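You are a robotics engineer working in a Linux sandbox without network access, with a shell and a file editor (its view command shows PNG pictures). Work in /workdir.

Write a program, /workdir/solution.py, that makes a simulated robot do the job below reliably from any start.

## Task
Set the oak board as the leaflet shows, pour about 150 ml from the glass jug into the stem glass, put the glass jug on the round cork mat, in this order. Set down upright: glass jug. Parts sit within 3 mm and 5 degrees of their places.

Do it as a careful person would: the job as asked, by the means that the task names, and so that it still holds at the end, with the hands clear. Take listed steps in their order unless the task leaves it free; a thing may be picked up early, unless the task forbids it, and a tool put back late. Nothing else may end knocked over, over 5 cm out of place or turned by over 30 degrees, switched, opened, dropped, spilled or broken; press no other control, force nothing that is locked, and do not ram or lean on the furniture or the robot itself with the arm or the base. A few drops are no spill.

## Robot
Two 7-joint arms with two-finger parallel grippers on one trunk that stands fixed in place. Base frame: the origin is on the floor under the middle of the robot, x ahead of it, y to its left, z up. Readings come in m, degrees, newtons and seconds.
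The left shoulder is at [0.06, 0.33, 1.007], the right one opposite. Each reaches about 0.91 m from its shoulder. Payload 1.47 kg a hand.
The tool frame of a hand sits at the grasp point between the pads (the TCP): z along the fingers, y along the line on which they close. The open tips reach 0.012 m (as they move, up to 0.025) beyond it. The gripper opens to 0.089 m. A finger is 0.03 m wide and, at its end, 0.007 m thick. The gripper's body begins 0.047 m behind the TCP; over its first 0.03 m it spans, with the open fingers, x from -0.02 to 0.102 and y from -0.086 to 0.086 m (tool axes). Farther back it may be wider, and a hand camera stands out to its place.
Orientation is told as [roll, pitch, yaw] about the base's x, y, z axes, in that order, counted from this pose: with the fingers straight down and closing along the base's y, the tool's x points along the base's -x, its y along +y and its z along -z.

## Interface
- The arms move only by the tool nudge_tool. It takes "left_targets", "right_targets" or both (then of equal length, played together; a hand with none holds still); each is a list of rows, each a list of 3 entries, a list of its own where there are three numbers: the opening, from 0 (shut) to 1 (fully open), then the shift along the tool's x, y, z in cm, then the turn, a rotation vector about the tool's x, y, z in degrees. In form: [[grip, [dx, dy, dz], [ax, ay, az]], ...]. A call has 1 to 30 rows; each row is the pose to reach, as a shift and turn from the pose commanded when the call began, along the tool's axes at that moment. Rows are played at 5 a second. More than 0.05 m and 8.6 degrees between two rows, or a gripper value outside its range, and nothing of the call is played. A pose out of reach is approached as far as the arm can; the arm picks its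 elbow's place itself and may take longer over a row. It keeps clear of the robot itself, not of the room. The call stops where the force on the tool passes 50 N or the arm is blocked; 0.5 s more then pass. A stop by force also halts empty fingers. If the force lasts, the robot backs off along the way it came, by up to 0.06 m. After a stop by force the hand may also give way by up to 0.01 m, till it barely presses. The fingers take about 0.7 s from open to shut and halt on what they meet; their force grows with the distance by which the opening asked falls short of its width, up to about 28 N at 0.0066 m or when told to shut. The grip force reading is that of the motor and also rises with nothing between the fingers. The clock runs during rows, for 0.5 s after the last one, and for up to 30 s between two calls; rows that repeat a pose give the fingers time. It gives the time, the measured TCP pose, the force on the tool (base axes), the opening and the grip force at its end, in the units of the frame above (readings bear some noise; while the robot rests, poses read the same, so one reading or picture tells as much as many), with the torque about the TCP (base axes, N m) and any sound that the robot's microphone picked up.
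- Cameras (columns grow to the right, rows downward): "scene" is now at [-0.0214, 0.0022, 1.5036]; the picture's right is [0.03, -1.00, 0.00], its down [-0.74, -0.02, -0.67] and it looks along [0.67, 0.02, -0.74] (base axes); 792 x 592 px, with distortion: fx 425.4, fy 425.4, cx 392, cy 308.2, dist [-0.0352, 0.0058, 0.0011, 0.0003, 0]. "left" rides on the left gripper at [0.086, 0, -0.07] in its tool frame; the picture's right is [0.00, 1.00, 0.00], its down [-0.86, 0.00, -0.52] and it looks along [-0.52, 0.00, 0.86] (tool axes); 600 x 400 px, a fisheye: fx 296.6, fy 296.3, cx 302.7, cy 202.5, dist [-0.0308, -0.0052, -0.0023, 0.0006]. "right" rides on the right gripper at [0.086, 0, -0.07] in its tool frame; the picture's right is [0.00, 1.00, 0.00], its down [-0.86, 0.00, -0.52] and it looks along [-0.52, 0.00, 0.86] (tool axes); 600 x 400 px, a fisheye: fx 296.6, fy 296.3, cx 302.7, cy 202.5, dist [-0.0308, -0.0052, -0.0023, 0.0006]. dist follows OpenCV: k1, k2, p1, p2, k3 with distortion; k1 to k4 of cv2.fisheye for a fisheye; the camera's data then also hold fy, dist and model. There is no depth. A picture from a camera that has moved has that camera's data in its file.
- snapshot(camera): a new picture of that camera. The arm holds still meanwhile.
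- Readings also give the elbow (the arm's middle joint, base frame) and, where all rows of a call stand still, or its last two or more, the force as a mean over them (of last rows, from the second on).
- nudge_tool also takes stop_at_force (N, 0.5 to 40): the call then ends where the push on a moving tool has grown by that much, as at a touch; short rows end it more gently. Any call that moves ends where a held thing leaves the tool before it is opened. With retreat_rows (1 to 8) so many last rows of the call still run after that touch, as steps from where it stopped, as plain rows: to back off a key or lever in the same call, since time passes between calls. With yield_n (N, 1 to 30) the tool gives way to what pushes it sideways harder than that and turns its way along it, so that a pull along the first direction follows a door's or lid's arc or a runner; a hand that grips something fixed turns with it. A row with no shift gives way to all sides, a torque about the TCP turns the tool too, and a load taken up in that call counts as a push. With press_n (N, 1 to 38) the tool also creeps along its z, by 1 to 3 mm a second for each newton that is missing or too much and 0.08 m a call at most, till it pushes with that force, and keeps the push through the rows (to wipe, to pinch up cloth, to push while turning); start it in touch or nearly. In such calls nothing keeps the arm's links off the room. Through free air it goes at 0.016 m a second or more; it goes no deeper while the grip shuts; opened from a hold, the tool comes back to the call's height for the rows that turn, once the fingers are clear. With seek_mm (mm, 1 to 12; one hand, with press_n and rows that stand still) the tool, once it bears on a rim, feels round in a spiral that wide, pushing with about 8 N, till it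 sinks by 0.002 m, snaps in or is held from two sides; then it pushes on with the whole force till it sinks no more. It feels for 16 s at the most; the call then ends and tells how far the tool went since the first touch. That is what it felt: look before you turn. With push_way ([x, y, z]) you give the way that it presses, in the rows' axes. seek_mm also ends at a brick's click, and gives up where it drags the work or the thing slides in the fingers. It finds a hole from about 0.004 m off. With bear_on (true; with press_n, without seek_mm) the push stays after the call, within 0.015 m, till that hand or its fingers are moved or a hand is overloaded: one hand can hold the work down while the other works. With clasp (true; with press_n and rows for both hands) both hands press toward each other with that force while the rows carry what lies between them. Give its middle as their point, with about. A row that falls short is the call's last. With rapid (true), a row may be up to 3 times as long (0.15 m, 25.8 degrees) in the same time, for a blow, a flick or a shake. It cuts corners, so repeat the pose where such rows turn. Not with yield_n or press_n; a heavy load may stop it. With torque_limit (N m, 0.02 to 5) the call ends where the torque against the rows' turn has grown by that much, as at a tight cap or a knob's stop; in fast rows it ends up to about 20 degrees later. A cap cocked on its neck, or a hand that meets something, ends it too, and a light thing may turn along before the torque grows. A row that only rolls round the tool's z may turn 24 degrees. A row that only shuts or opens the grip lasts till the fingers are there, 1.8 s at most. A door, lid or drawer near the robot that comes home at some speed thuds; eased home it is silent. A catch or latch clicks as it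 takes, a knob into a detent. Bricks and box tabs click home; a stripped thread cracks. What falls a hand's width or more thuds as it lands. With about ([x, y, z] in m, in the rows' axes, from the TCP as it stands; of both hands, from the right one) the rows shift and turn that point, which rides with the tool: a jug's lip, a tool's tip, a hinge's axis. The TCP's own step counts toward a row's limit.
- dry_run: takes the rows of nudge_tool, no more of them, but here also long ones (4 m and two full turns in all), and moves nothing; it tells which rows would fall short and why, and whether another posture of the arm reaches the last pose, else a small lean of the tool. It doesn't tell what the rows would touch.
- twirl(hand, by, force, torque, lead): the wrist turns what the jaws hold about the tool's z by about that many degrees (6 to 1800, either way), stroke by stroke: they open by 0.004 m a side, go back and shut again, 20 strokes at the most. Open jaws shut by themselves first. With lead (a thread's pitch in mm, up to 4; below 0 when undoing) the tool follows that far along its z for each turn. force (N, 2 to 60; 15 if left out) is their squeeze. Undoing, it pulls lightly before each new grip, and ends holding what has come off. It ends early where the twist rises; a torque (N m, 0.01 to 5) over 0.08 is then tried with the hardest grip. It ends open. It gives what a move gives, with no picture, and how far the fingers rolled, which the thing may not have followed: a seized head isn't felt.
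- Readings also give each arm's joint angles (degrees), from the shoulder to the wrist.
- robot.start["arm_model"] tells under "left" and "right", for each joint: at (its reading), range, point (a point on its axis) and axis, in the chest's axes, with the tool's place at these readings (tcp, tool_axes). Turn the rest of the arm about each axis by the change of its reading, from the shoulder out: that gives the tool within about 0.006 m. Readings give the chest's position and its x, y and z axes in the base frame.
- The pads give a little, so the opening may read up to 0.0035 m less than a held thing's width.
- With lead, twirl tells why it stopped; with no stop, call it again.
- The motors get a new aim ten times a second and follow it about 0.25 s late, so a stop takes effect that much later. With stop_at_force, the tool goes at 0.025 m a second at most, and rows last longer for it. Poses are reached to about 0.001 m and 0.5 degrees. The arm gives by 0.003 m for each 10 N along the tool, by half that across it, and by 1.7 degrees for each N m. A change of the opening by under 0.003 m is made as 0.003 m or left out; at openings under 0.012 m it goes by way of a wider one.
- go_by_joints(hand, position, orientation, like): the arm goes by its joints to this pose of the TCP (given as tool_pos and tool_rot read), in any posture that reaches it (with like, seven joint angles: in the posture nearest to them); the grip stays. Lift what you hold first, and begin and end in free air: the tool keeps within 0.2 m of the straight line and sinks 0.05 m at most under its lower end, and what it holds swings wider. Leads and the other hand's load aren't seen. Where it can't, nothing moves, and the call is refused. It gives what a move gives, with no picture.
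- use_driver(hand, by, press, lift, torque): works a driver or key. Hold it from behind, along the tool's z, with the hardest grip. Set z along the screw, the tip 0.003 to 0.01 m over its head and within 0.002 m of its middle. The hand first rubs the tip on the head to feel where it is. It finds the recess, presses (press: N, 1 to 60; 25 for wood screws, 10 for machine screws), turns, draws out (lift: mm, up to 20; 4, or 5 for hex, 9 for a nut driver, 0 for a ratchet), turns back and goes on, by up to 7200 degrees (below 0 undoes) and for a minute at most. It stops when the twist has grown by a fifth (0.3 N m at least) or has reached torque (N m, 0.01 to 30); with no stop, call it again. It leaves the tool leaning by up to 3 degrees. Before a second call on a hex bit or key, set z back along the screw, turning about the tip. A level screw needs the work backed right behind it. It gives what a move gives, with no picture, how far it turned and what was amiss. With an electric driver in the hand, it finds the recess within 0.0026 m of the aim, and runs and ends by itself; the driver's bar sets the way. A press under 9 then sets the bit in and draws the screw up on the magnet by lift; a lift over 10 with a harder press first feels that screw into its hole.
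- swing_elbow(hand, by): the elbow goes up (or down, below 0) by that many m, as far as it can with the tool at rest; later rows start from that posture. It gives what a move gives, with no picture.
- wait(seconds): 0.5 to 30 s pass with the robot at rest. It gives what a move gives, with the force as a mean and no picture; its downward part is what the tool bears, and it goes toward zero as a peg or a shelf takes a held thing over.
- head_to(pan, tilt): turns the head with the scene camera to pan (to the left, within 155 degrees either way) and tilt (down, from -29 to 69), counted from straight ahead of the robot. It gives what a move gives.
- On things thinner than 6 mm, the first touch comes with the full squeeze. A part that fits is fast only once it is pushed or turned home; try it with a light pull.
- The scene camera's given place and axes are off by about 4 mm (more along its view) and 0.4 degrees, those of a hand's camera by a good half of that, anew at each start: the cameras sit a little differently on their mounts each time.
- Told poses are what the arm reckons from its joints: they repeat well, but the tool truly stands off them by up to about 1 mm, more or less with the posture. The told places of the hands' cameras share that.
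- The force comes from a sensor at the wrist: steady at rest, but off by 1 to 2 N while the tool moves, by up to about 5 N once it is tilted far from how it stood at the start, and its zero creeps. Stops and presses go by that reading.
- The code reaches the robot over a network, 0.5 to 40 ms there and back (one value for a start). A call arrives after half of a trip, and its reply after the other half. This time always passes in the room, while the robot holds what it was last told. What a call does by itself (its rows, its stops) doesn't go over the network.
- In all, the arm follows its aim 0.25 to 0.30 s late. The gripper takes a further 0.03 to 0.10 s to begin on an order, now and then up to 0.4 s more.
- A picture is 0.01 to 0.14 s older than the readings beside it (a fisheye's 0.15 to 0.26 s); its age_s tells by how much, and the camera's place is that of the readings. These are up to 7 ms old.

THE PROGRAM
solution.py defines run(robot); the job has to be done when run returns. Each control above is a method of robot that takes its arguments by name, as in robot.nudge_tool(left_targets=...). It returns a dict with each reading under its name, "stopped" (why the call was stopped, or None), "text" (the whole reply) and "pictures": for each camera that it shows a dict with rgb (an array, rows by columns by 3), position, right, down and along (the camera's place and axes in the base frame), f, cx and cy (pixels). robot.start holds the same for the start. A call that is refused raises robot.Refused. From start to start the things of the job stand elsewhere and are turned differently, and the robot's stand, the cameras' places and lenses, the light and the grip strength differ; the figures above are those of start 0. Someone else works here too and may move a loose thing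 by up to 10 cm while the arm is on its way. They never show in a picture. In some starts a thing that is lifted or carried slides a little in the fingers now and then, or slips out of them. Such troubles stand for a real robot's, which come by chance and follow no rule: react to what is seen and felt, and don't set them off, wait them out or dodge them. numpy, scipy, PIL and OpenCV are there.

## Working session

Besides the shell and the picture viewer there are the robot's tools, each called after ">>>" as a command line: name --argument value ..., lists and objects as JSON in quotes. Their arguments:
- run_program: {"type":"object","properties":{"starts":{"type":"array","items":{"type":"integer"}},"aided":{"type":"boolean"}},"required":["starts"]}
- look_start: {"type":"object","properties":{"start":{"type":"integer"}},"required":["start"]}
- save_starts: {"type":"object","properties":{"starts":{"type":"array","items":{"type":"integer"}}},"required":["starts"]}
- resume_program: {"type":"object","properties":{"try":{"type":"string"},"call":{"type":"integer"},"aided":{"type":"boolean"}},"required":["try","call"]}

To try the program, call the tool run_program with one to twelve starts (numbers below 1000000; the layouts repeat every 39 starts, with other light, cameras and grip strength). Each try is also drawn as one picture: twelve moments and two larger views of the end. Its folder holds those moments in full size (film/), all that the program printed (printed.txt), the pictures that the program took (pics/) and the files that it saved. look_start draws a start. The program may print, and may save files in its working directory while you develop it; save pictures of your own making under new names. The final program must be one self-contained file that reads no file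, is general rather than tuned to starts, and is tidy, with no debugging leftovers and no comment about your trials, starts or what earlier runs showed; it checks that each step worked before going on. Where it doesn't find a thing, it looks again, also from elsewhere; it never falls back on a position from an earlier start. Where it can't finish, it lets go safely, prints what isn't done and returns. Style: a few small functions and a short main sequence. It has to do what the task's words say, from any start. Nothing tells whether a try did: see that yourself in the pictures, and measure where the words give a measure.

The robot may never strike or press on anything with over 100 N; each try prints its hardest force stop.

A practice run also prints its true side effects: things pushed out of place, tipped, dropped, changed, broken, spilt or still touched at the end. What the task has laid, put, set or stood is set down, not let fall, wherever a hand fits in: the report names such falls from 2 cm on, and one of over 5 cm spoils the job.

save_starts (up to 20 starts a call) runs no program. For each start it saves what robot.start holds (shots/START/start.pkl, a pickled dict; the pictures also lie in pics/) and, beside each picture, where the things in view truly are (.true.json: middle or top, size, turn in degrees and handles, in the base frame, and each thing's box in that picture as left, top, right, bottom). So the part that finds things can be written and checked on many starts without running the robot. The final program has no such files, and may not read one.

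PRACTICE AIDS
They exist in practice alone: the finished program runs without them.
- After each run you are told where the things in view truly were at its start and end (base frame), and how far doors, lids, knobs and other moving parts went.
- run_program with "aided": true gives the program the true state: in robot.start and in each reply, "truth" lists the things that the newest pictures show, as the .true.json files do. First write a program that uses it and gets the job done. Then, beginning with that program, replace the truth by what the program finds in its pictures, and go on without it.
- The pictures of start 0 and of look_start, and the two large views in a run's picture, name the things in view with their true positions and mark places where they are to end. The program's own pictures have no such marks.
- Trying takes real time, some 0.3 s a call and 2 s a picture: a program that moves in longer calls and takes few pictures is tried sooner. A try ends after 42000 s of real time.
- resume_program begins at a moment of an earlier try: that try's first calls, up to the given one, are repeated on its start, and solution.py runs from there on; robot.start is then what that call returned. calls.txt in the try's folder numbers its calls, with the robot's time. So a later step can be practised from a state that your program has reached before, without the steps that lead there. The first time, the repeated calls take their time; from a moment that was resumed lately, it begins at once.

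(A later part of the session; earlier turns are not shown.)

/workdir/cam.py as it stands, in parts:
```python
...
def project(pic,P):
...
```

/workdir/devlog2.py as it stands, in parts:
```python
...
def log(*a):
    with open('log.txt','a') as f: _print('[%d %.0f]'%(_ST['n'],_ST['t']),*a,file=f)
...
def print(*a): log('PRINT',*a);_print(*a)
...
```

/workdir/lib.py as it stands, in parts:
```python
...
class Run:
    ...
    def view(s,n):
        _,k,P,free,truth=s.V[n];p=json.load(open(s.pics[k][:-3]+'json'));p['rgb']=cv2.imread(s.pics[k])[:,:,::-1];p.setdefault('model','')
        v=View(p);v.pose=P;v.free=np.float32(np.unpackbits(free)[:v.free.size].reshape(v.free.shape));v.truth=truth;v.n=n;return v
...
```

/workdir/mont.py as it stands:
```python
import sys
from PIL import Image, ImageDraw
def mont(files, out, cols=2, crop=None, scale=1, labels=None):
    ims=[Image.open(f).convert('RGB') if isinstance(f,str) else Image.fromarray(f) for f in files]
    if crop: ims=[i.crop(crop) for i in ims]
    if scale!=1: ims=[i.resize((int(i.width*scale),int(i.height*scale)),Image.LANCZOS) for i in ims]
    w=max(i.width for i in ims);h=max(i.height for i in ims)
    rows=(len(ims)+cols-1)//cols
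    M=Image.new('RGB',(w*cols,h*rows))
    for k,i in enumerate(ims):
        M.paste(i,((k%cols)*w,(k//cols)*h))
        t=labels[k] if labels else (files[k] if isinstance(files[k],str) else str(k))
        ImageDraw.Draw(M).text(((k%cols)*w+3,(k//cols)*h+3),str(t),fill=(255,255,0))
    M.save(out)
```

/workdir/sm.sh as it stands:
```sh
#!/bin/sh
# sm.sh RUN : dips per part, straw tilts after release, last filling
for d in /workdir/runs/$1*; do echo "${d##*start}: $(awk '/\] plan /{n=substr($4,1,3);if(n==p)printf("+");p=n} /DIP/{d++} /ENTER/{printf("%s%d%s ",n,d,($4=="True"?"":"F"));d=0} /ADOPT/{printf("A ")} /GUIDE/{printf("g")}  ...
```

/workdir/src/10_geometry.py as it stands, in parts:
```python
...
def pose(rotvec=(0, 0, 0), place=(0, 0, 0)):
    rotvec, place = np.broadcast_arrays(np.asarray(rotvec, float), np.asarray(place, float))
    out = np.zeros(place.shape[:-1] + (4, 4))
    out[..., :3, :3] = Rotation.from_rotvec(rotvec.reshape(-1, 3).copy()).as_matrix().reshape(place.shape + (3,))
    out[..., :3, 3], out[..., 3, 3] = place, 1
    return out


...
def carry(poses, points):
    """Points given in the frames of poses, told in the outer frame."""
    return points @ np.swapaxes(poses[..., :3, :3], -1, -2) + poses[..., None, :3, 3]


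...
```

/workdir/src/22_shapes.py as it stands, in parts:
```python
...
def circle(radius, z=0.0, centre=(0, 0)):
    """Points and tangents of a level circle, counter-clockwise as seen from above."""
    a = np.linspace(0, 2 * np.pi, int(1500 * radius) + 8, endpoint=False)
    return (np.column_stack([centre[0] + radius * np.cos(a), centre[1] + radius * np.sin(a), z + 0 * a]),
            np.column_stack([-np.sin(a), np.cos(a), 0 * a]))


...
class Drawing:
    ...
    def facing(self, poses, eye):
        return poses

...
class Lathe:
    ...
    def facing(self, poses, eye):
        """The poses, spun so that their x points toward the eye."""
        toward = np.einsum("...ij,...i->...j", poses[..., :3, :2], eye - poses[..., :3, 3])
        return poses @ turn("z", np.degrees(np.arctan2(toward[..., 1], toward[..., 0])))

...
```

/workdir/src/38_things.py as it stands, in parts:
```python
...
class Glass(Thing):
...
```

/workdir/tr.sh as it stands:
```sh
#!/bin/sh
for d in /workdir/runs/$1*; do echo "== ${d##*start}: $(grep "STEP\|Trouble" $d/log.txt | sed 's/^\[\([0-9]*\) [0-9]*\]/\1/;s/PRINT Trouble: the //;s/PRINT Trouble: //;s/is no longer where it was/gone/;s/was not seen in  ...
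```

>>> run_program --starts '[312,313,314,315,317,319,322,328,333,334,344,350]' --aided false

```text
start 312: the program ran to its end; ended at 1760 s after 1176 calls; force stops 0; side effects: none; picture: runs/047_start312/film.png
truly, at the start (base frame, m): oak board middle [0.729, 0.115, 0.752], turned -98.0 degrees; stem glass middle [0.669, 0.39, 0.833], turned 175.0 degrees; jar of sesame seeds middle [0.567, -0.343, 0.79], turned -106.0 degrees; jar of hemp seeds middle [0.63, -0.267, 0.79], turned -75.0 degrees; jar of chia seeds middle [0.745, -0.366, 0.79], turned 89.0 degrees; covered dish of goji berries middle [0.484, -0.123, 0.762], turned 6.0 degrees; garnish strawberry middle [0.654, -0.356, 0.761], turned 39.0 degrees; wooden seed scoop middle [0.582, -0.218, 0.762], turned 82.0 degrees; red paper straw middle [0.743, 0.545, 0.759], turned -95.0 degrees; green paper straw middle [0.739, 0.505, 0.759], turned -95.0 degrees; glass jug middle [0.803, 0.378, 0.808], turned -95.0 degrees; round cork mat top [0.533, 0.054, 0.748], turned -101.0 degrees
truly, at the end (base frame, m): oak board middle [0.729, 0.115, 0.752], turned -98.0 degrees; stem glass middle [0.742, 0.215, 0.835], turned 178.0 degrees; jar of sesame seeds middle [0.768, 0.11, 0.792], turned 171.0 degrees; jar of hemp seeds middle [0.762, 0.049, 0.792], turned 8.0 degrees; jar of chia seeds middle [0.752, -0.012, 0.792], turned 152.0 degrees; covered dish of goji berries middle [0.681, 0.009, 0.772], turned -122.0 degrees; garnish strawberry middle [0.686, 0.071, 0.763], turned 89.0 degrees; wooden seed scoop middle [0.692, 0.124, 0.796], turned -99.0 degrees; red paper straw middle [0.791, 0.152, 0.845], turned -15.0 degrees; green paper straw middle [0.68, 0.166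, 0.845], turned -10.0 degrees; glass jug middle [0.515, 0.063, 0.808], turned 62.0 degrees; round cork mat top [0.533, 0.054, 0.748], turned -101.0 degrees
147 ml are in the glass.
Done.

start 313: the program ran to its end; ended at 2009 s after 1367 calls; force stops 0; side effects: none; picture: runs/047_start313/film.png
truly, at the start (base frame, m): oak board middle [0.782, -0.016, 0.752], turned -98.0 degrees; stem glass middle [0.588, 0.41, 0.833], turned 98.0 degrees; jar of sesame seeds middle [0.643, -0.469, 0.79], turned -151.0 degrees; jar of hemp seeds middle [0.727, -0.281, 0.79], turned 57.0 degrees; jar of chia seeds middle [0.558, -0.456, 0.79], turned -143.0 degrees; covered dish of goji berries middle [0.724, -0.362, 0.77], turned -54.0 degrees; garnish strawberry middle [0.632, -0.365, 0.761], turned 155.0 degrees; wooden seed scoop middle [0.564, -0.336, 0.762], turned 85.0 degrees; red paper straw middle [0.755, 0.373, 0.759], turned -172.0 degrees; green paper straw middle [0.716, 0.367, 0.759], turned -172.0 degrees; glass jug middle [0.606, 0.276, 0.808], turned -172.0 degrees; round cork mat top [0.585, 0.0, 0.748], turned -98.0 degrees
truly, at the end (base frame, m): oak board middle [0.782, -0.016, 0.752], turned -98.0 degrees; stem glass middle [0.796, 0.083, 0.835], turned 156.0 degrees; jar of sesame seeds middle [0.821, -0.022, 0.792], turned -23.0 degrees; jar of hemp seeds middle [0.813, -0.083, 0.792], turned 68.0 degrees; jar of chia seeds middle [0.804, -0.144, 0.792], turned 69.0 degrees; covered dish of goji berries middle [0.732, -0.122, 0.772], turned -109.0 degrees; garnish strawberry middle [0.738, -0.062, 0.763], turned 24.0 degrees; wooden seed scoop middle [0.744, -0.007, 0.796], turned -98.0 degrees; red paper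 straw middle [0.843, 0.02, 0.845], turned 37.0 degrees; green paper straw middle [0.733, 0.034, 0.845], turned -15.0 degrees; glass jug middle [0.58, 0.017, 0.808], turned 16.0 degrees; round cork mat top [0.584, 0.0, 0.748], turned -98.0 degrees; dark grey board middle [0.652, -0.37, 0.749], turned -94.0 degrees; dark grey board middle [0.655, 0.359, 0.749], turned 98.0 degrees
Trouble: the goji dish is no longer where it was
Trouble: no way to the top of the red straw
146 ml are in the glass.
Done.

start 314: the program ran to its end; ended at 1743 s after 1226 calls; force stops 0; side effects: none; picture: runs/047_start314/film.png
truly, at the start (base frame, m): oak board middle [0.731, 0.051, 0.752], turned -88.0 degrees; stem glass middle [0.646, 0.323, 0.833], turned -158.0 degrees; jar of sesame seeds middle [0.634, -0.211, 0.79], turned -2.0 degrees; jar of hemp seeds middle [0.595, -0.068, 0.76], turned 178.0 degrees; jar of chia seeds middle [0.7, -0.25, 0.79], turned -90.0 degrees; covered dish of goji berries middle [0.54, -0.383, 0.767], turned -72.0 degrees; garnish strawberry middle [0.662, -0.151, 0.761], turned -148.0 degrees; wooden seed scoop middle [0.53, -0.222, 0.762], turned 89.0 degrees; red paper straw middle [0.643, 0.495, 0.759], turned -68.0 degrees; green paper straw middle [0.657, 0.458, 0.759], turned -68.0 degrees; glass jug middle [0.771, 0.373, 0.808], turned -68.0 degrees; round cork mat top [0.554, 0.029, 0.748], turned -110.0 degrees
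truly, at the end (base frame, m): oak board middle [0.731, 0.051, 0.752], turned -88.0 degrees; stem glass middle [0.727, 0.15, 0.835], turned 126.0 degrees; jar of sesame seeds middle [0.77, 0.051, 0.792], turned 147.0 degrees; jar of hemp seeds middle [0.773, -0.009, 0.792], turned -130.0 degrees; jar of chia seeds middle [0.774, -0.072, 0.792], turned -17.0 degrees; covered dish of goji berries middle [0.699, -0.062, 0.772], turned 111.0 degrees; garnish strawberry middle [0.695, -0.001, 0.763], turned -106.0 degrees; wooden seed scoop middle [0.692, 0.054, 0.796], turned -88.0 degrees; red paper straw middle [0.786, 0.097, 0.845], turned -21.0 degrees; green paper straw middle [0.673, 0.094, 0.845], turned -13.0 degrees; glass jug middle [0.535, 0.034, 0.808], turned 75.0 degrees; round cork mat top [0.554, 0.029, 0.748], turned -110.0 degrees; dark grey board middle [0.68, 0.401, 0.749], turned -158.0 degrees
Trouble: the hemp jar is no longer where it was
Trouble: the glass is no longer where it was
150 ml are in the glass.
Done.

start 315: the program ran to its end; ended at 2109 s after 1491 calls; force stops 0; side effects: none; picture: runs/047_start315/film.png
truly, at the start (base frame, m): oak board middle [0.61, 0.017, 0.752], turned -86.0 degrees; stem glass middle [0.487, 0.282, 0.833], turned -169.0 degrees; jar of sesame seeds middle [0.415, -0.408, 0.79], turned 178.0 degrees; jar of hemp seeds middle [0.581, -0.207, 0.79], turned 61.0 degrees; jar of chia seeds middle [0.473, -0.49, 0.76], turned -4.0 degrees; covered dish of goji berries middle [0.604, -0.304, 0.77], turned 23.0 degrees; garnish strawberry middle [0.485, -0.288, 0.761], turned -129.0 degrees; wooden seed scoop middle [0.422, -0.27, 0.762], turned 81.0 degrees; red paper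 straw middle [0.515, 0.452, 0.759], turned -79.0 degrees; green paper straw middle [0.523, 0.412, 0.759], turned -79.0 degrees; glass jug middle [0.619, 0.308, 0.808], turned -79.0 degrees; round cork mat top [0.431, 0.0, 0.748], turned -97.0 degrees
truly, at the end (base frame, m): oak board middle [0.61, 0.017, 0.752], turned -86.0 degrees; stem glass middle [0.603, 0.117, 0.835], turned 134.0 degrees; jar of sesame seeds middle [0.65, 0.02, 0.792], turned 150.0 degrees; jar of hemp seeds middle [0.654, -0.042, 0.792], turned 167.0 degrees; jar of chia seeds middle [0.659, -0.105, 0.792], turned -170.0 degrees; covered dish of goji berries middle [0.585, -0.097, 0.772], turned -174.0 degrees; garnish strawberry middle [0.575, -0.036, 0.763], turned -76.0 degrees; wooden seed scoop middle [0.571, 0.019, 0.796], turned -89.0 degrees; red paper straw middle [0.664, 0.064, 0.845], turned -105.0 degrees; green paper straw middle [0.551, 0.056, 0.845], turned -4.0 degrees; glass jug middle [0.415, 0.008, 0.808], turned 61.0 degrees; round cork mat top [0.431, 0.0, 0.748], turned -97.0 degrees; dark grey board middle [0.535, 0.353, 0.749], turned -169.0 degrees; dark grey board middle [0.508, -0.31, 0.749], turned -97.0 degrees
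146 ml are in the glass.
Done.

start 317: the program ran to its end; ended at 1446 s after 1014 calls; force stops 0; side effects: none; picture: runs/047_start317/film.png
truly, at the start (base frame, m): oak board middle [0.665, -0.063, 0.752], turned -88.0 degrees; stem glass middle [0.633, 0.412, 0.833], turned 43.0 degrees; jar of sesame seeds middle [0.556, -0.501, 0.79], turned 127.0 degrees; jar of hemp seeds middle [0.484, -0.471, 0.79], turned 0.0 degrees; jar of chia seeds middle [0.654, -0.333, 0.79], turned 26.0 degrees; covered dish of goji berries middle [0.574, -0.39, 0.77], turned -123.0 degrees; garnish strawberry middle [0.53, -0.268, 0.757], turned -75.0 degrees; wooden seed scoop middle [0.48, -0.371, 0.762], turned 89.0 degrees; red paper straw middle [0.699, 0.254, 0.759], turned 133.0 degrees; green paper straw middle [0.672, 0.283, 0.759], turned 133.0 degrees; glass jug middle [0.535, 0.32, 0.808], turned 133.0 degrees; round cork mat top [0.48, -0.044, 0.748], turned -88.0 degrees
truly, at the end (base frame, m): oak board middle [0.665, -0.063, 0.752], turned -88.0 degrees; stem glass middle [0.662, 0.035, 0.835], turned 29.0 degrees; jar of sesame seeds middle [0.704, -0.062, 0.792], turned -53.0 degrees; jar of hemp seeds middle [0.707, -0.125, 0.792], turned -62.0 degrees; jar of chia seeds middle [0.71, -0.186, 0.792], turned -26.0 degrees; covered dish of goji berries middle [0.634, -0.176, 0.772], turned 53.0 degrees; garnish strawberry middle [0.628, -0.114, 0.763], turned -126.0 degrees; wooden seed scoop middle [0.627, -0.061, 0.796], turned -86.0 degrees; red paper straw middle [0.72, -0.018, 0.845], turned -66.0 degrees; green paper straw middle [0.608, -0.021, 0.845], turned -51.0 degrees; glass jug middle [0.462, -0.034,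 0.808], turned 60.0 degrees; round cork mat top [0.48, -0.044, 0.748], turned -88.0 degrees; dark grey board middle [0.57, -0.4, 0.749], turned -90.0 degrees; dark grey board middle [0.63, 0.327, 0.749], turned 43.0 degrees
152 ml are in the glass.
Done.

start 319: the program ran to its end; ended at 1989 s after 1348 calls; force stops 0; side effects: none; picture: runs/047_start319/film.png
truly, at the start (base frame, m): oak board middle [0.774, -0.039, 0.752], turned -90.0 degrees; stem glass middle [0.624, 0.328, 0.833], turned 150.0 degrees; jar of sesame seeds middle [0.586, -0.159, 0.76], turned -3.0 degrees; jar of hemp seeds middle [0.755, -0.312, 0.79], turned -141.0 degrees; jar of chia seeds middle [0.696, -0.465, 0.79], turned -88.0 degrees; covered dish of goji berries middle [0.577, -0.461, 0.77], turned 170.0 degrees; garnish strawberry middle [0.697, -0.384, 0.761], turned -52.0 degrees; wooden seed scoop middle [0.58, -0.322, 0.762], turned 89.0 degrees; red paper straw middle [0.755, 0.438, 0.759], turned -120.0 degrees; green paper straw middle [0.736, 0.403, 0.759], turned -120.0 degrees; glass jug middle [0.74, 0.261, 0.808], turned -120.0 degrees; round cork mat top [0.6, -0.052, 0.748], turned -87.0 degrees
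truly, at the end (base frame, m): oak board middle [0.774, -0.039, 0.752], turned -90.0 degrees; stem glass middle [0.774, 0.061, 0.835], turned -137.0 degrees; jar of sesame seeds middle [0.813, -0.039, 0.792], turned -104.0 degrees; jar of hemp seeds middle [0.814, -0.102, 0.792], turned -81.0 degrees; jar of chia seeds middle [0.813, -0.163, 0.792], turned 84.0 degrees; covered dish of goji berries middle [0.739, -0.15, 0.772], turned -14.0 degrees; garnish strawberry middle [0.736, -0.088, 0.763], turned -13.0 degrees; wooden seed scoop middle [0.736, -0.035, 0.796], turned -92.0 degrees; red paper straw middle [0.83, 0.005, 0.845], turned -61.0 degrees; green paper straw middle [0.718, 0.005, 0.845], turned -16.0 degrees; glass jug middle [0.582, -0.048, 0.808], turned 75.0 degrees; round cork mat top [0.6, -0.052, 0.748], turned -87.0 degrees; dark grey board middle [0.67, -0.35, 0.749], turned -90.0 degrees
Trouble: the right hand fell 1 mm and 0 degrees short (stopped in row 14 (right hand): the force on the tool changed by as much as was asked; the commanded pose now lies on the row's line, as far along as the tool got)
151 ml are in the glass.
Done.

start 322: the program ran to its end; ended at 1862 s after 1312 calls; force stops 0; side effects: none; picture: runs/047_start322/film.png
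truly, at the start (base frame, m): oak board middle [0.642, -0.037, 0.752], turned -89.0 degrees; stem glass middle [0.713, 0.385, 0.833], turned 3.0 degrees; jar of sesame seeds middle [0.594, -0.41, 0.79], turned 103.0 degrees; jar of hemp seeds middle [0.339, -0.477, 0.76], turned 98.0 degrees; jar of chia seeds middle [0.597, -0.288, 0.79], turned 116.0 degrees; covered dish of goji berries middle [0.524, -0.309, 0.77], turned -69.0 degrees; garnish strawberry middle [0.617, -0.465, 0.761], turned -89.0 degrees; wooden seed scoop middle [0.436, -0.373, 0.762], turned 94.0 degrees; red paper straw middle [0.663, 0.221, 0.759], turned 93.0 degrees; green paper straw middle [0.661, 0.261, 0.759], turned 93.0 degrees; glass jug middle [0.579, 0.377, 0.808], turned 93.0 degrees; round cork mat top [0.441, 0.014, 0.748], turned -99.0 degrees
truly, at the end (base frame, m): oak board middle [0.642, -0.037, 0.752], turned -89.0 degrees; stem glass middle [0.639, 0.064, 0.835], turned 20.0 degrees; jar of sesame seeds middle [0.683, -0.035, 0.792], turned -74.0 degrees; jar of hemp seeds middle [0.684, -0.098, 0.792], turned 64.0 degrees; jar of chia seeds middle [0.686, -0.159, 0.792], turned 67.0 degrees; covered dish of goji berries middle [0.611, -0.149, 0.772], turned 172.0 degrees; garnish strawberry middle [0.606, -0.088, 0.763], turned 123.0 degrees; wooden seed scoop middle [0.604, -0.033, 0.796], turned -92.0 degrees; red paper straw middle [0.698, 0.009, 0.845], turned -115.0 degrees; green paper straw middle [0.586, 0.005, 0.845], turned -51.0 degrees; glass jug middle [0.43, 0.027, 0.808], turned 42.0 degrees; round cork mat top [0.441, 0.014, 0.748], turned -99.0 degrees; dark grey board middle [0.528, -0.393, 0.749], turned -85.0 degrees; dark grey board middle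 [0.657, 0.322, 0.749], turned 3.0 degrees
Trouble: the scoop is no longer where it was
152 ml are in the glass.
Done.

start 328: the program ran to its end; ended at 1695 s after 1220 calls; force stops 0; side effects: none; picture: runs/047_start328/film.png
truly, at the start (base frame, m): oak board middle [0.67, -0.082, 0.752], turned -94.0 degrees; stem glass middle [0.679, 0.304, 0.833], turned -19.0 degrees; jar of sesame seeds middle [0.69, -0.494, 0.79], turned 33.0 degrees; jar of hemp seeds middle [0.532, -0.213, 0.76], turned -7.0 degrees; jar of chia seeds middle [0.604, -0.36, 0.79], turned -38.0 degrees; covered dish of goji berries middle [0.561, -0.454, 0.77], turned 123.0 degrees; garnish strawberry middle [0.519, -0.541, 0.757], turned -7.0 degrees; wooden seed scoop middle [0.501, -0.373, 0.762], turned 85.0 degrees; red paper straw middle [0.569, 0.172, 0.759], turned 71.0 degrees; green paper straw middle [0.582, 0.21, 0.759], turned 71.0 degrees; glass jug middle [0.553, 0.348, 0.808], turned 71.0 degrees; round cork mat top [0.46, -0.037, 0.748], turned -86.0 degrees
truly, at the end (base frame, m): oak board middle [0.67, -0.082, 0.752], turned -94.0 degrees; stem glass middle [0.677, 0.016, 0.835], turned 16.0 degrees; jar of sesame seeds middle [0.709, -0.085, 0.792], turned 82.0 degrees; jar of hemp seeds middle [0.704, -0.147, 0.792], turned 21.0 degrees; jar of chia seeds middle [0.702, -0.21, 0.792], turned -177.0 degrees; covered dish of goji berries middle [0.628, -0.193, 0.772], turned -2.0 degrees; garnish strawberry middle [0.63, -0.131, 0.763], turned 42.0 degrees; wooden seed scoop middle [0.632, -0.075, 0.796], turned -95.0 degrees; red paper straw middle [0.729, -0.042, 0.845], turned 45.0 degrees; green paper straw middle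 [0.616, -0.035, 0.845], turned -41.0 degrees; glass jug middle [0.447, -0.027, 0.808], turned 42.0 degrees; round cork mat top [0.46, -0.037, 0.748], turned -86.0 degrees; dark grey board middle [0.589, -0.407, 0.749], turned -93.0 degrees
Trouble: the strawberry did not come along
148 ml are in the glass.
Done.

start 333: the program ran to its end; ended at 2132 s after 1437 calls; force stops 0; side effects: none; picture: runs/047_start333/film.png
truly, at the start (base frame, m): oak board middle [0.778, 0.064, 0.752], turned -91.0 degrees; stem glass middle [0.59, 0.468, 0.833], turned 112.0 degrees; jar of sesame seeds middle [0.692, -0.362, 0.79], turned -129.0 degrees; jar of hemp seeds middle [0.687, -0.186, 0.79], turned 55.0 degrees; jar of chia seeds middle [0.586, -0.32, 0.79], turned -20.0 degrees; covered dish of goji berries middle [0.597, -0.126, 0.767], turned 134.0 degrees; garnish strawberry middle [0.645, -0.28, 0.761], turned -67.0 degrees; wooden seed scoop middle [0.599, -0.232, 0.762], turned 95.0 degrees; red paper straw middle [0.762, 0.473, 0.759], turned -158.0 degrees; green paper straw middle [0.725, 0.458, 0.759], turned -158.0 degrees; glass jug middle [0.641, 0.343, 0.808], turned -158.0 degrees; round cork mat top [0.581, -0.008, 0.748], turned -96.0 degrees
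truly, at the end (base frame, m): oak board middle [0.778, 0.064, 0.752], turned -91.0 degrees; stem glass middle [0.781, 0.163, 0.835], turned 68.0 degrees; jar of sesame seeds middle [0.817, 0.063, 0.792], turned 172.0 degrees; jar of hemp seeds middle [0.815, 0.002, 0.792], turned 106.0 degrees; jar of chia seeds middle [0.814, -0.061, 0.792], turned -64.0 degrees; covered dish of goji berries middle [0.74, -0.047, 0.772], turned 124.0 degrees; garnish strawberry middle [0.741, 0.014, 0.763], turned -103.0 degrees; wooden seed scoop middle [0.739, 0.069, 0.796], turned -92.0 degrees; red paper straw middle [0.835, 0.107, 0.845], turned -12.0 degrees; green paper straw middle [0.722, 0.11, 0.845], turned -11.0 degrees; glass jug middle [0.575, 0.01, 0.808], turned 13.0 degrees; round cork mat top [0.581, -0.008, 0.748], turned -96.0 degrees; dark grey board middle [0.669, 0.435, 0.749], turned 112.0 degrees
147 ml are in the glass.
Done.

start 334: the program ran to its end; ended at 1438 s after 989 calls; force stops 0; side effects: none; picture: runs/047_start334/film.png
truly, at the start (base frame, m): oak board middle [0.644, 0.099, 0.752], turned -89.0 degrees; stem glass middle [0.694, 0.412, 0.833], turned -79.0 degrees; jar of sesame seeds middle [0.398, -0.066, 0.76], turned 177.0 degrees; jar of hemp seeds middle [0.614, -0.188, 0.79], turned -155.0 degrees; jar of chia seeds middle [0.507, -0.307, 0.79], turned -13.0 degrees; covered dish of goji berries middle [0.586, -0.384, 0.767], turned -9.0 degrees; garnish strawberry middle [0.453, -0.319, 0.761], turned -94.0 degrees; wooden seed scoop middle [0.43, -0.222, 0.762], turned 89.0 degrees; red paper straw middle [0.525, 0.439, 0.759], turned 11.0 degrees; green paper straw middle [0.564, 0.447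, 0.759], turned 11.0 degrees; glass jug middle [0.668, 0.544, 0.808], turned 11.0 degrees; round cork mat top [0.445, 0.12, 0.748], turned -111.0 degrees
truly, at the end (base frame, m): oak board middle [0.644, 0.099, 0.752], turned -89.0 degrees; stem glass middle [0.643, 0.199, 0.835], turned -139.0 degrees; jar of sesame seeds middle [0.685, 0.099, 0.792], turned 163.0 degrees; jar of hemp seeds middle [0.685, 0.037, 0.792], turned -70.0 degrees; jar of chia seeds middle [0.686, -0.025, 0.792], turned -99.0 degrees; covered dish of goji berries middle [0.611, -0.013, 0.772], turned 173.0 degrees; garnish strawberry middle [0.608, 0.05, 0.763], turned -38.0 degrees; wooden seed scoop middle [0.605, 0.102, 0.796], turned -91.0 degrees; red paper straw middle [0.7, 0.143, 0.845], turned -66.0 degrees; green paper straw middle [0.588, 0.143, 0.845], turned -66.0 degrees; glass jug middle [0.431, 0.132, 0.808], turned 47.0 degrees; round cork mat top [0.445, 0.12, 0.748], turned -111.0 degrees; dark grey board middle [0.624, 0.459, 0.749], turned -79.0 degrees; dark grey board middle [0.52, -0.25, 0.749], turned -90.0 degrees
147 ml are in the glass.
Done.

start 344: the program ran to its end; ended at 2571 s after 1715 calls; force stops 0; side effects: none; picture: runs/047_start344/film.png
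truly, at the start (base frame, m): oak board middle [0.631, -0.079, 0.752], turned 91.0 degrees; stem glass middle [0.581, 0.314, 0.833], turned -4.0 degrees; jar of sesame seeds middle [0.619, -0.46, 0.79], turned 19.0 degrees; jar of hemp seeds middle [0.575, -0.306, 0.79], turned -105.0 degrees; jar of chia seeds middle [0.398, -0.484, 0.79], turned 102.0 degrees; covered dish of goji berries middle [0.527, -0.403, 0.77], turned -151.0 degrees; garnish strawberry middle [0.508, -0.521, 0.761], turned 14.0 degrees; wooden seed scoop middle [0.448, -0.374, 0.762], turned 81.0 degrees; red paper straw middle [0.509, 0.158, 0.759], turned 86.0 degrees; green paper straw middle [0.512, 0.198, 0.759], turned 86.0 degrees; glass jug middle [0.447, 0.324, 0.808], turned 86.0 degrees; round cork mat top [0.434, -0.095, 0.748], turned -102.0 degrees
truly, at the end (base frame, m): oak board middle [0.631, -0.079, 0.752], turned 91.0 degrees; stem glass middle [0.634, -0.18, 0.835], turned -9.0 degrees; jar of sesame seeds middle [0.591, -0.08, 0.792], turned 92.0 degrees; jar of hemp seeds middle [0.59, -0.018, 0.792], turned 161.0 degrees; jar of chia seeds middle [0.59, 0.044, 0.792], turned 23.0 degrees; covered dish of goji berries middle [0.664, 0.033, 0.772], turned -147.0 degrees; garnish strawberry middle [0.668, -0.028, 0.763], turned 88.0 degrees; wooden seed scoop middle [0.669, -0.082, 0.796], turned 93.0 degrees; red paper straw middle [0.576, -0.124, 0.845], turned -8.0 degrees; green paper straw middle [0.689, -0.122, 0.845], turned -64.0 degrees; glass jug middle [0.429, -0.113, 0.808], turned 164.0 degrees; round cork mat top [0.434, -0.095, 0.748], turned -102.0 degrees; dark grey board middle [0.533, -0.415, 0.749], turned -98.0 degrees; dark grey board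 middle [0.516, 0.259, 0.749], turned -4.0 degrees
Trouble: the scoop is no longer where it was
Trouble: the scoop is nowhere to be seen
Trouble: the scoop is no longer where it was
Trouble: the scoop is nowhere to be seen
150 ml are in the glass.
Done.

start 350: the program ran to its end; ended at 1916 s after 1324 calls; force stops 0; side effects: none; picture: runs/047_start350/film.png
truly, at the start (base frame, m): oak board middle [0.635, 0.077, 0.752], turned -93.0 degrees; stem glass middle [0.638, 0.522, 0.833], turned -23.0 degrees; jar of sesame seeds middle [0.622, -0.375, 0.79], turned -73.0 degrees; jar of hemp seeds middle [0.441, -0.072, 0.76], turned 178.0 degrees; jar of chia seeds middle [0.59, -0.2, 0.79], turned 89.0 degrees; covered dish of goji berries middle [0.511, -0.286, 0.77], turned 1.0 degrees; garnish strawberry middle [0.534, -0.355, 0.761], turned 160.0 degrees; wooden seed scoop middle [0.425, -0.226, 0.762], turned 87.0 degrees; red paper straw middle [0.52, 0.398, 0.759], turned 67.0 degrees; green paper straw middle [0.535, 0.435, 0.759], turned 67.0 degrees; glass jug middle [0.515, 0.575, 0.808], turned 67.0 degrees; round cork mat top [0.417, 0.107, 0.748], turned -90.0 degrees
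truly, at the end (base frame, m): oak board middle [0.635, 0.077, 0.752], turned -93.0 degrees; stem glass middle [0.639, 0.177, 0.835], turned -112.0 degrees; jar of sesame seeds middle [0.675, 0.074, 0.792], turned 177.0 degrees; jar of hemp seeds middle [0.672, 0.014, 0.792], turned -84.0 degrees; jar of chia seeds middle [0.668, -0.049, 0.792], turned -173.0 degrees; covered dish of goji berries middle [0.594, -0.033, 0.772], turned 143.0 degrees; garnish strawberry middle [0.594, 0.029, 0.763], turned -25.0 degrees; wooden seed scoop middle [0.597, 0.083, 0.796], turned -93.0 degrees; red paper straw middle [0.693, 0.119, 0.845], turned -117.0 degrees; green paper straw middle [0.581, 0.124, 0.845], turned -5.0 degrees; glass jug middle [0.404, 0.122, 0.808], turned 45.0 degrees; round cork mat top [0.417, 0.107, 0.748], turned -90.0 degrees; dark grey board middle [0.56, 0.491, 0.749], turned -23.0 degrees; dark grey board middle [0.514, -0.257, 0.749], turned -92.0 degrees
Trouble: the red straw did not come along
Trouble: the fingers did not find the green straw
150 ml are in the glass.
Done.
```

```bash
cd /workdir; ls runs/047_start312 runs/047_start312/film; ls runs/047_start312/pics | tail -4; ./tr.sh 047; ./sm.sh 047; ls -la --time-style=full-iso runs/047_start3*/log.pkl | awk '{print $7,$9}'
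```

```text
runs/047_start312:
calls.txt
film
film.png
log.pkl
log.txt
pics
printed.txt
solution.py

runs/047_start312/film:
00_0s.png
01_74s.png
02_112s.png
03_184s.png
04_289s.png
05_400s.png
06_610s.png
07_798s.png
08_989s.png
09_1220s.png
10_1443s.png
11_1760s.png
992_left.json
992_left.png
995_left.json
995_left.png
== 312: 
== 313: ; 122 goji dish gone; 739 no way to the top of the red straw
== 314: ; 51 hemp jar gone; 129 glass gone
== 315: 
== 317: 
== 319: ; 60 right hand fell 1 mm and 0 degrees short (stopped in row 
== 322: ; 307 scoop gone
== 328: ; 401 strawberry did not come along
== 333: 
== 334: 
== 344: ; 497 scoop gone; 547 scoop nowhere; 562 scoop gone; 612 scoop nowhere
== 350: ; 623 red straw did not come along; 907 fingers did not find the green straw
312: ses1 hem1 chi1 goj1 sco1 ggla3 A red1 gre1 gg+++ pour 147 
313: ses1 +hem1 chi1 goj1 sco3 gg+gla1 red1 gggre1 +ggg pour 146 
314: ses1 hem3 chi1 goj1 sco1 ggla1 red1 gre1 ggggg+ pour 150 
315: ses1 hem1 chi1 goj1 sco16F A +sco16F A +A sco1 gggggla1 red1 ggre1 + pour 146 
317: ses1 hem2 chi2 goj1 sco1 ggla4 red1 gre4 + pour 152 
319: +ses1 hem1 chi1 goj1 sco1 ggggla1 +gla16F +gla1 red1 gre1 ggg+ pour 151 
322: ses1 hem2 chi1 goj1 sco11 g++gla8 red1 gggre1 ggg pour 152 
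328: ses4 hem4 chi8 goj1 +sco1 gggla1 red2 ggre1  pour 148 
333: ses1 hem1 chi1 goj1 sco1 gg+gla1 red1 ggggggggggre1 gg+ pour 147 
334: ses1 hem1 chi1 goj1 sco1 ggla1 red1 gre1 g+ pour 147 
344: ses1 hem1 chi2 goj1 sco1 g+++++++gla1 red1 gggggre1 gggggg+ pour 150 
350: ses1 hem13 chi1 goj1 sco1 ggla1 +red1 ggre1 ggggggg+ pour 150 
19:40:08.972829460 runs/047_start312/log.pkl
19:46:54.436841996 runs/047_start313/log.pkl
19:38:48.544826973 runs/047_start314/log.pkl
19:42:43.512834238 runs/047_start315/log.pkl
19:22:03.704795904 runs/047_start317/log.pkl
19:41:47.544832507 runs/047_start319/log.pkl
19:35:24.100820652 runs/047_start322/log.pkl
19:41:49.212832559 runs/047_start328/log.pkl
19:43:06.748834956 runs/047_start333/log.pkl
19:21:39.828795166 runs/047_start334/log.pkl
19:47:19.432842769 runs/047_start344/log.pkl
19:32:28.364815218 runs/047_start350/log.pkl
```

View /workdir/runs/047_start344/film.png

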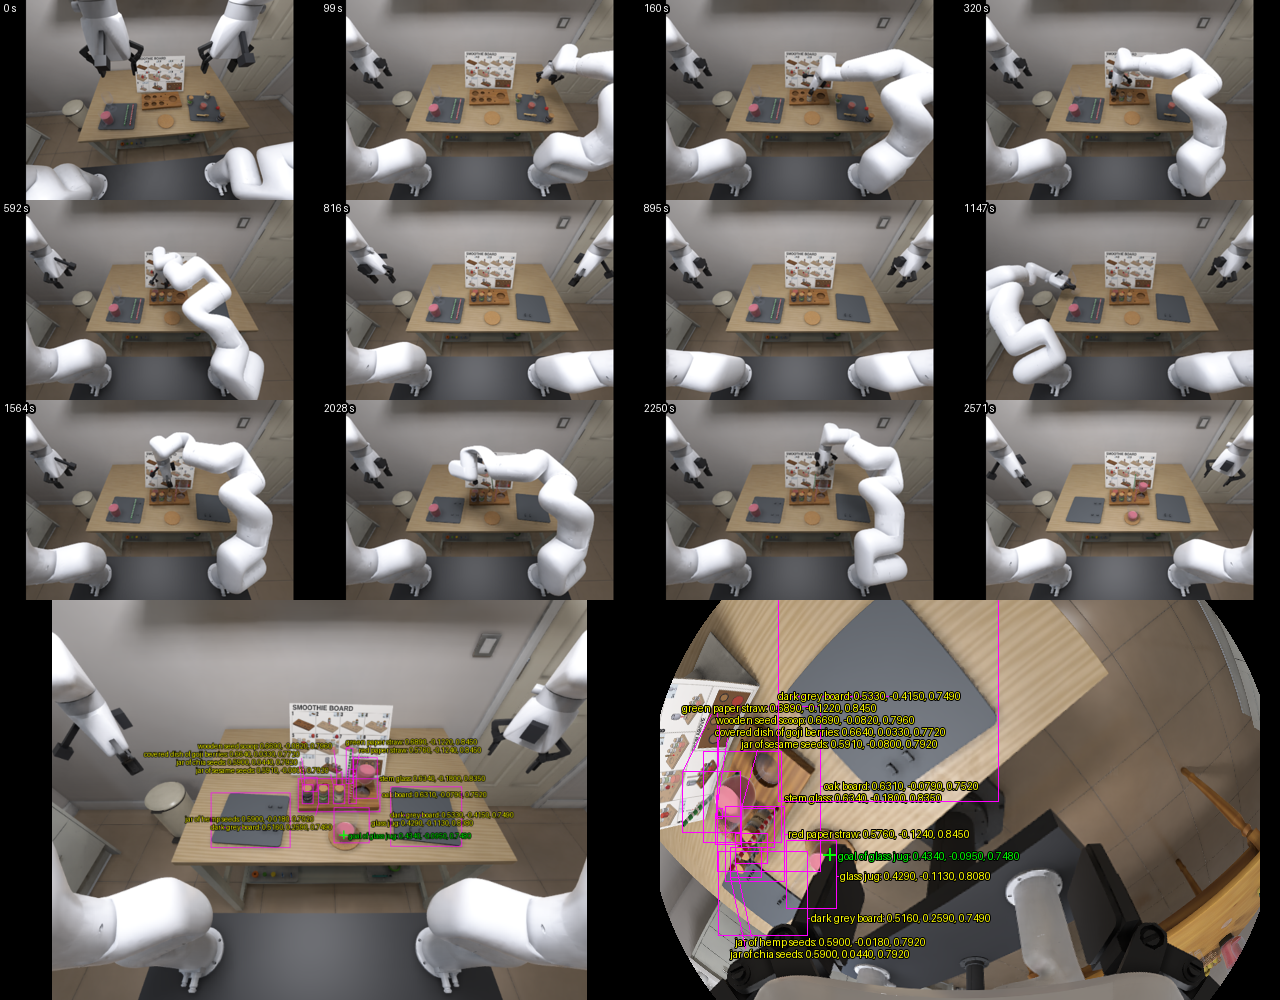

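```bash
cd /workdir && cat > chk.py <<'E'
"""chk.py < lines: start | board x y yaw | glass ses hemp chia goji berry scoop red green (x y z, mm) | scoop yaw | jug x y z yaw | cork x y"""
import sys,numpy as np
H=np.array([(-100,0),(0,40),(62,40),(124,40),(112,-34),(50,-38),(-4,-38),(-44,56),(-44,-56)],float);Z=[835,792,792,792,772,763,796,845,845]
for l in sys.stdin:
    v=[float(x) for x in l.replace('|',' ').split()]
    if not v: continue
    n,bx,by,yaw=v[:4];P=np.reshape(v[4:31],(9,3));sy,jx,jy,jz,jyaw,cx,cy=v[31:]
    def off(y): a=np.radians(y);return np.linalg.norm(P[:,:2]-(H@np.array([[np.cos(a),np.sin(a)],[-np.sin(a),np.cos(a)]])+(bx,by)),axis=1)
    y=min(np.arange(yaw-.5,yaw+.51,.05),key=lambda y:(off(y)**2).sum())
    a=np.radians(jyaw-90);j=np.hypot(jx+19.5*np.cos(a)-cx,jy+19.5*np.sin(a)-cy)
    print('%d off'%n,' '.join('%.1f'%d for d in off(y)),'| dz max %.0f'%np.abs(P[:,2]-Z).max(),'| scoop %.1f deg'%((sy-y+180)%360-180),'| jug off %.0f z %d'%(j,jz))
E
python3 chk.py <<'E'
312|729 115 -98|742 215 835 768 110 792 762 49 792 752 -12 792 681 9 772 686 71 763 692 124 796 791 152 845 680 166 845|-99|515 63 808 62|533 54
313|782 -16 -98|796 83 835 821 -22 792 813 -83 792 804 -144 792 732 -122 772 738 -62 763 744 -7 796 843 20 845 733 34 845|-98|580 17 808 16|584 0
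314|731 51 -88|727 150 835 770 51 792 773 -9 792 774 -72 792 699 -62 772 695 -1 763 692 54 796 786 97 845 673 94 845|-88|535 34 808 75|554 29
315|610 17 -86|603 117 835 650 20 792 654 -42 792 659 -105 792 585 -97 772 575 -36 763 571 19 796 664 64 845 551 56 845|-89|415 8 808 61|431 0
317|665 -63 -88|662 35 835 704 -62 792 707 -125 792 710 -186 792 634 -176 772 628 -114 763 627 -61 796 720 -18 845 608 -21 845|-86|462 -34 808 60|480 -44
319|774 -39 -90|774 61 835 813 -39 792 814 -102 792 813 -163 792 739 -150 772 736 -88 763 736 -35 796 830 5 845 718 5 845|-92|582 -48 808 75|600 -52
322|642 -37 -89|639 64 835 683 -35 792 684 -98 792 686 -159 792 611 -149 772 606 -88 763 604 -33 796 698 9 845 586 5 845|-92|430 27 808 42|441 14
328|670 -82 -94|677 16 835 709 -85 792 704 -147 792 702 -210 792 628 -193 772 630 -131 763 632 -75 796 729 -42 845 616 -35 845|-95|447 -27 808 42|460 -37
333|778 64 -91|781 163 835 817 63 792 815 2 792 814 -61 792 740 -47 772 741 14 763 739 69 796 835 107 845 722 110 845|-92|575 10 808 13|581 -8
334|644 99 -89|643 199 835 685 99 792 685 37 792 686 -25 792 611 -13 772 608 50 763 605 102 796 700 143 845 588 143 845|-91|431 132 808 47|445 120
344|631 -79 91|634 -180 835 591 -80 792 590 -18 792 590 44 792 664 33 772 668 -28 763 669 -82 796 576 -124 845 689 -122 845|93|429 -113 808 164|434 -95
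350|635 77 -93|639 177 835 675 74 792 672 14 792 668 -49 792 594 -33 772 594 29 763 597 83 796 693 119 845 581 124 845|-93|404 122 808 45|417 107
E
cat pv.py; grep -h "SEATS straw\|SEATS strawberry" runs/047*/log.txt | cut -c1-90
```

```text
312 off 0.9 0.7 1.6 1.3 0.7 1.3 0.2 1.0 0.8 | dz max 0 | scoop -1.5 deg | jug off 1 z 808
313 off 0.2 0.8 0.1 0.6 0.9 1.8 0.9 0.6 1.4 | dz max 0 | scoop -0.0 deg | jug off 2 z 808
314 off 1.5 1.5 0.9 0.5 1.1 1.1 0.9 0.5 1.0 | dz max 0 | scoop 0.4 deg | jug off 0 z 808
315 off 0.3 0.2 0.3 1.2 1.0 0.8 1.1 1.5 0.9 | dz max 0 | scoop -3.0 deg | jug off 2 z 808
317 off 2.0 1.0 1.3 1.3 0.4 0.6 0.8 0.8 0.4 | dz max 0 | scoop 2.2 deg | jug off 1 z 808
319 off 0.5 1.0 0.9 0.4 0.9 0.8 0.2 0.4 0.4 | dz max 0 | scoop -1.7 deg | jug off 1 z 808
322 off 1.1 1.4 0.4 1.2 0.9 0.7 1.0 1.3 1.2 | dz max 0 | scoop -3.5 deg | jug off 3 z 808
328 off 1.8 1.0 1.8 1.6 1.6 2.1 0.6 0.2 1.3 | dz max 0 | scoop -1.1 deg | jug off 4 z 808
333 off 1.0 1.0 1.7 0.7 1.1 2.5 1.1 0.5 1.3 | dz max 0 | scoop -0.5 deg | jug off 2 z 808
334 off 0.0 1.1 0.6 0.9 0.3 2.0 1.2 0.7 0.7 | dz max 0 | scoop -1.6 deg | jug off 1 z 808
344 off 1.6 0.3 0.3 1.2 1.1 0.4 0.3 0.2 1.2 | dz max 0 | scoop 2.0 deg | jug off 1 z 808
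350 off 1.2 0.9 1.1 0.5 1.2 0.4 0.3 1.0 0.4 | dz max 0 | scoop 0.0 deg | jug off 1 z 808
"""pv.py RUN...: the last pour pictures"""
from lib import *
ims=[];lab=[]
for r in sys.argv[1:]:
    R=Run(r);F=[(int(l[1:].split()[0]),l.split()[3]) for l in open(R.dir+'/log.txt') if '] filling' in l]
    G=[f for f in R.fits if f[1]=='glass' and f[0]<=F[0][0]][-1][2]
    for n,ml in [F[-8],F[-3],F[-2],F[-1]]:
        v=R.view(n);c=np.int32(v.project(G[:3,3]+(0,0,.15)));im=np.pad(np.uint8(np.clip(v.rgb,0,255)),((130,130),(130,130),(0,0)),mode='constant')[c[1]:c[1]+260,c[0]:c[0]+260]
        ims.append(cv2.resize(im,None,fx=1.4,fy=1.4));lab.append(f'{r[-3:]} {ml}')
mont(ims,'v/a.png',4,labels=lab)
[376 604] SEATS strawberry [-1.4 -0.2 -0.8] [  -0.1    0.  -134.4] at [685.4  69.9 764.4] 
[389 626] SEATS strawberry [-2.2  1.3 -1.1] [ -0.1   0.  -22.2] at [736.5 -61.3 762.9] til
[410 649] SEATS strawberry [-1.7  1.5 -1.3] [  0.    0.  171.7] at [694.3   0.4 763.5] til
[367 593] SEATS strawberry [-0.2 -0.8 -1.2] [  0.1  -0.  162.6] at [575.3 -35.9 762.7] til
[373 595] SEATS strawberry [ 0.4 -0.8 -0.6] [  0.1   0.1 164.3] at [ 629.  -114.7  763.7] 
[390 627] SEATS strawberry [ 0.7 -0.5 -0.1] [-0.   0.  89.9] at [736.3 -88.3 763.6] tilt 0
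[386 634] SEATS strawberry [ 0.   0.8 -1.5] [-0.   0.  27.6] at [606.7 -88.  763.6] tilt 0
[457 699] SEATS strawberry [-1.8  2.2 -0.9] [  0.   0. 136.] at [ 629.9 -130.1  764. ] til
[375 606] SEATS strawberry [-2.7  1.1 -1.1] [ 0.1  0.  95.5] at [738.1  15.3 762.5] tilt 0
[358 587] SEATS strawberry [-1.7 -1.4 -0.9] [  -0.     0.1 -169.2] at [606.5  49.1 763.2] 
[386 604] SEATS strawberry [-1.6  1.  -0.8] [ 0.  -0.  64.9] at [668.7 -26.4 765.3] tilt 0
[401 642] SEATS strawberry [-0.1  0.1 -1.1] [  0.1   0.1 -99.2] at [594.8  30.4 763.6] til
```

```bash
cd /workdir && cat > pv2.py <<'E'
"""pv2.py RUNPREFIX: last pour picture of each try with marks at 135, 150, 165 ml on the glass's outline"""
from lib import *
ims=[];lab=[]
z=np.arange(74,170,.25);vol=np.cumsum(np.pi*np.interp(z,*Glass.inside.T)**2*.25/1000)
for d in sorted(glob.glob('runs/%s*'%sys.argv[1])):
    R=Run(d[5:]);F=[(int(l[1:].split()[0]),l.split()[3]) for l in open(R.dir+'/log.txt') if '] filling' in l]
    if not F: continue
    G=[f for f in R.fits if f[1]=='glass' and f[0]<=F[0][0]][-1][2];n,ml=F[-1]
    v=R.view(n);c=np.int32(v.project(G[:3,3]+(0,0,.125)));im=np.pad(np.uint8(np.clip(v.rgb,0,255)),((100,100),(100,100),(0,0)))[c[1]:c[1]+200,c[0]:c[0]+200]
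    im=cv2.resize(im,None,fx=1.6,fy=1.6);Fc=Glass.shape.facing(G,v.pose[:3,3])
    for m,col in ((120,(0,0,255)),(150,(0,255,0)),(180,(0,0,255))):
        h=np.interp(m,vol,z);r=np.interp(h,*Glass.inside.T);a=np.radians(np.arange(-80,81,16))
        for p in (v.project(carry(Fc,np.column_stack([r*np.cos(a),r*np.sin(a),h+0*a])/1000))-c+100.5)*1.6-.5: cv2.circle(im,tuple(np.int32(np.round(p))),1,col,-1)
    ims.append(im);lab.append(f'{d[-3:]} {ml}')
mont(ims,'v/a.png',4,labels=lab)
E
python3 pv2.py 047
```

```text
(no output)
```

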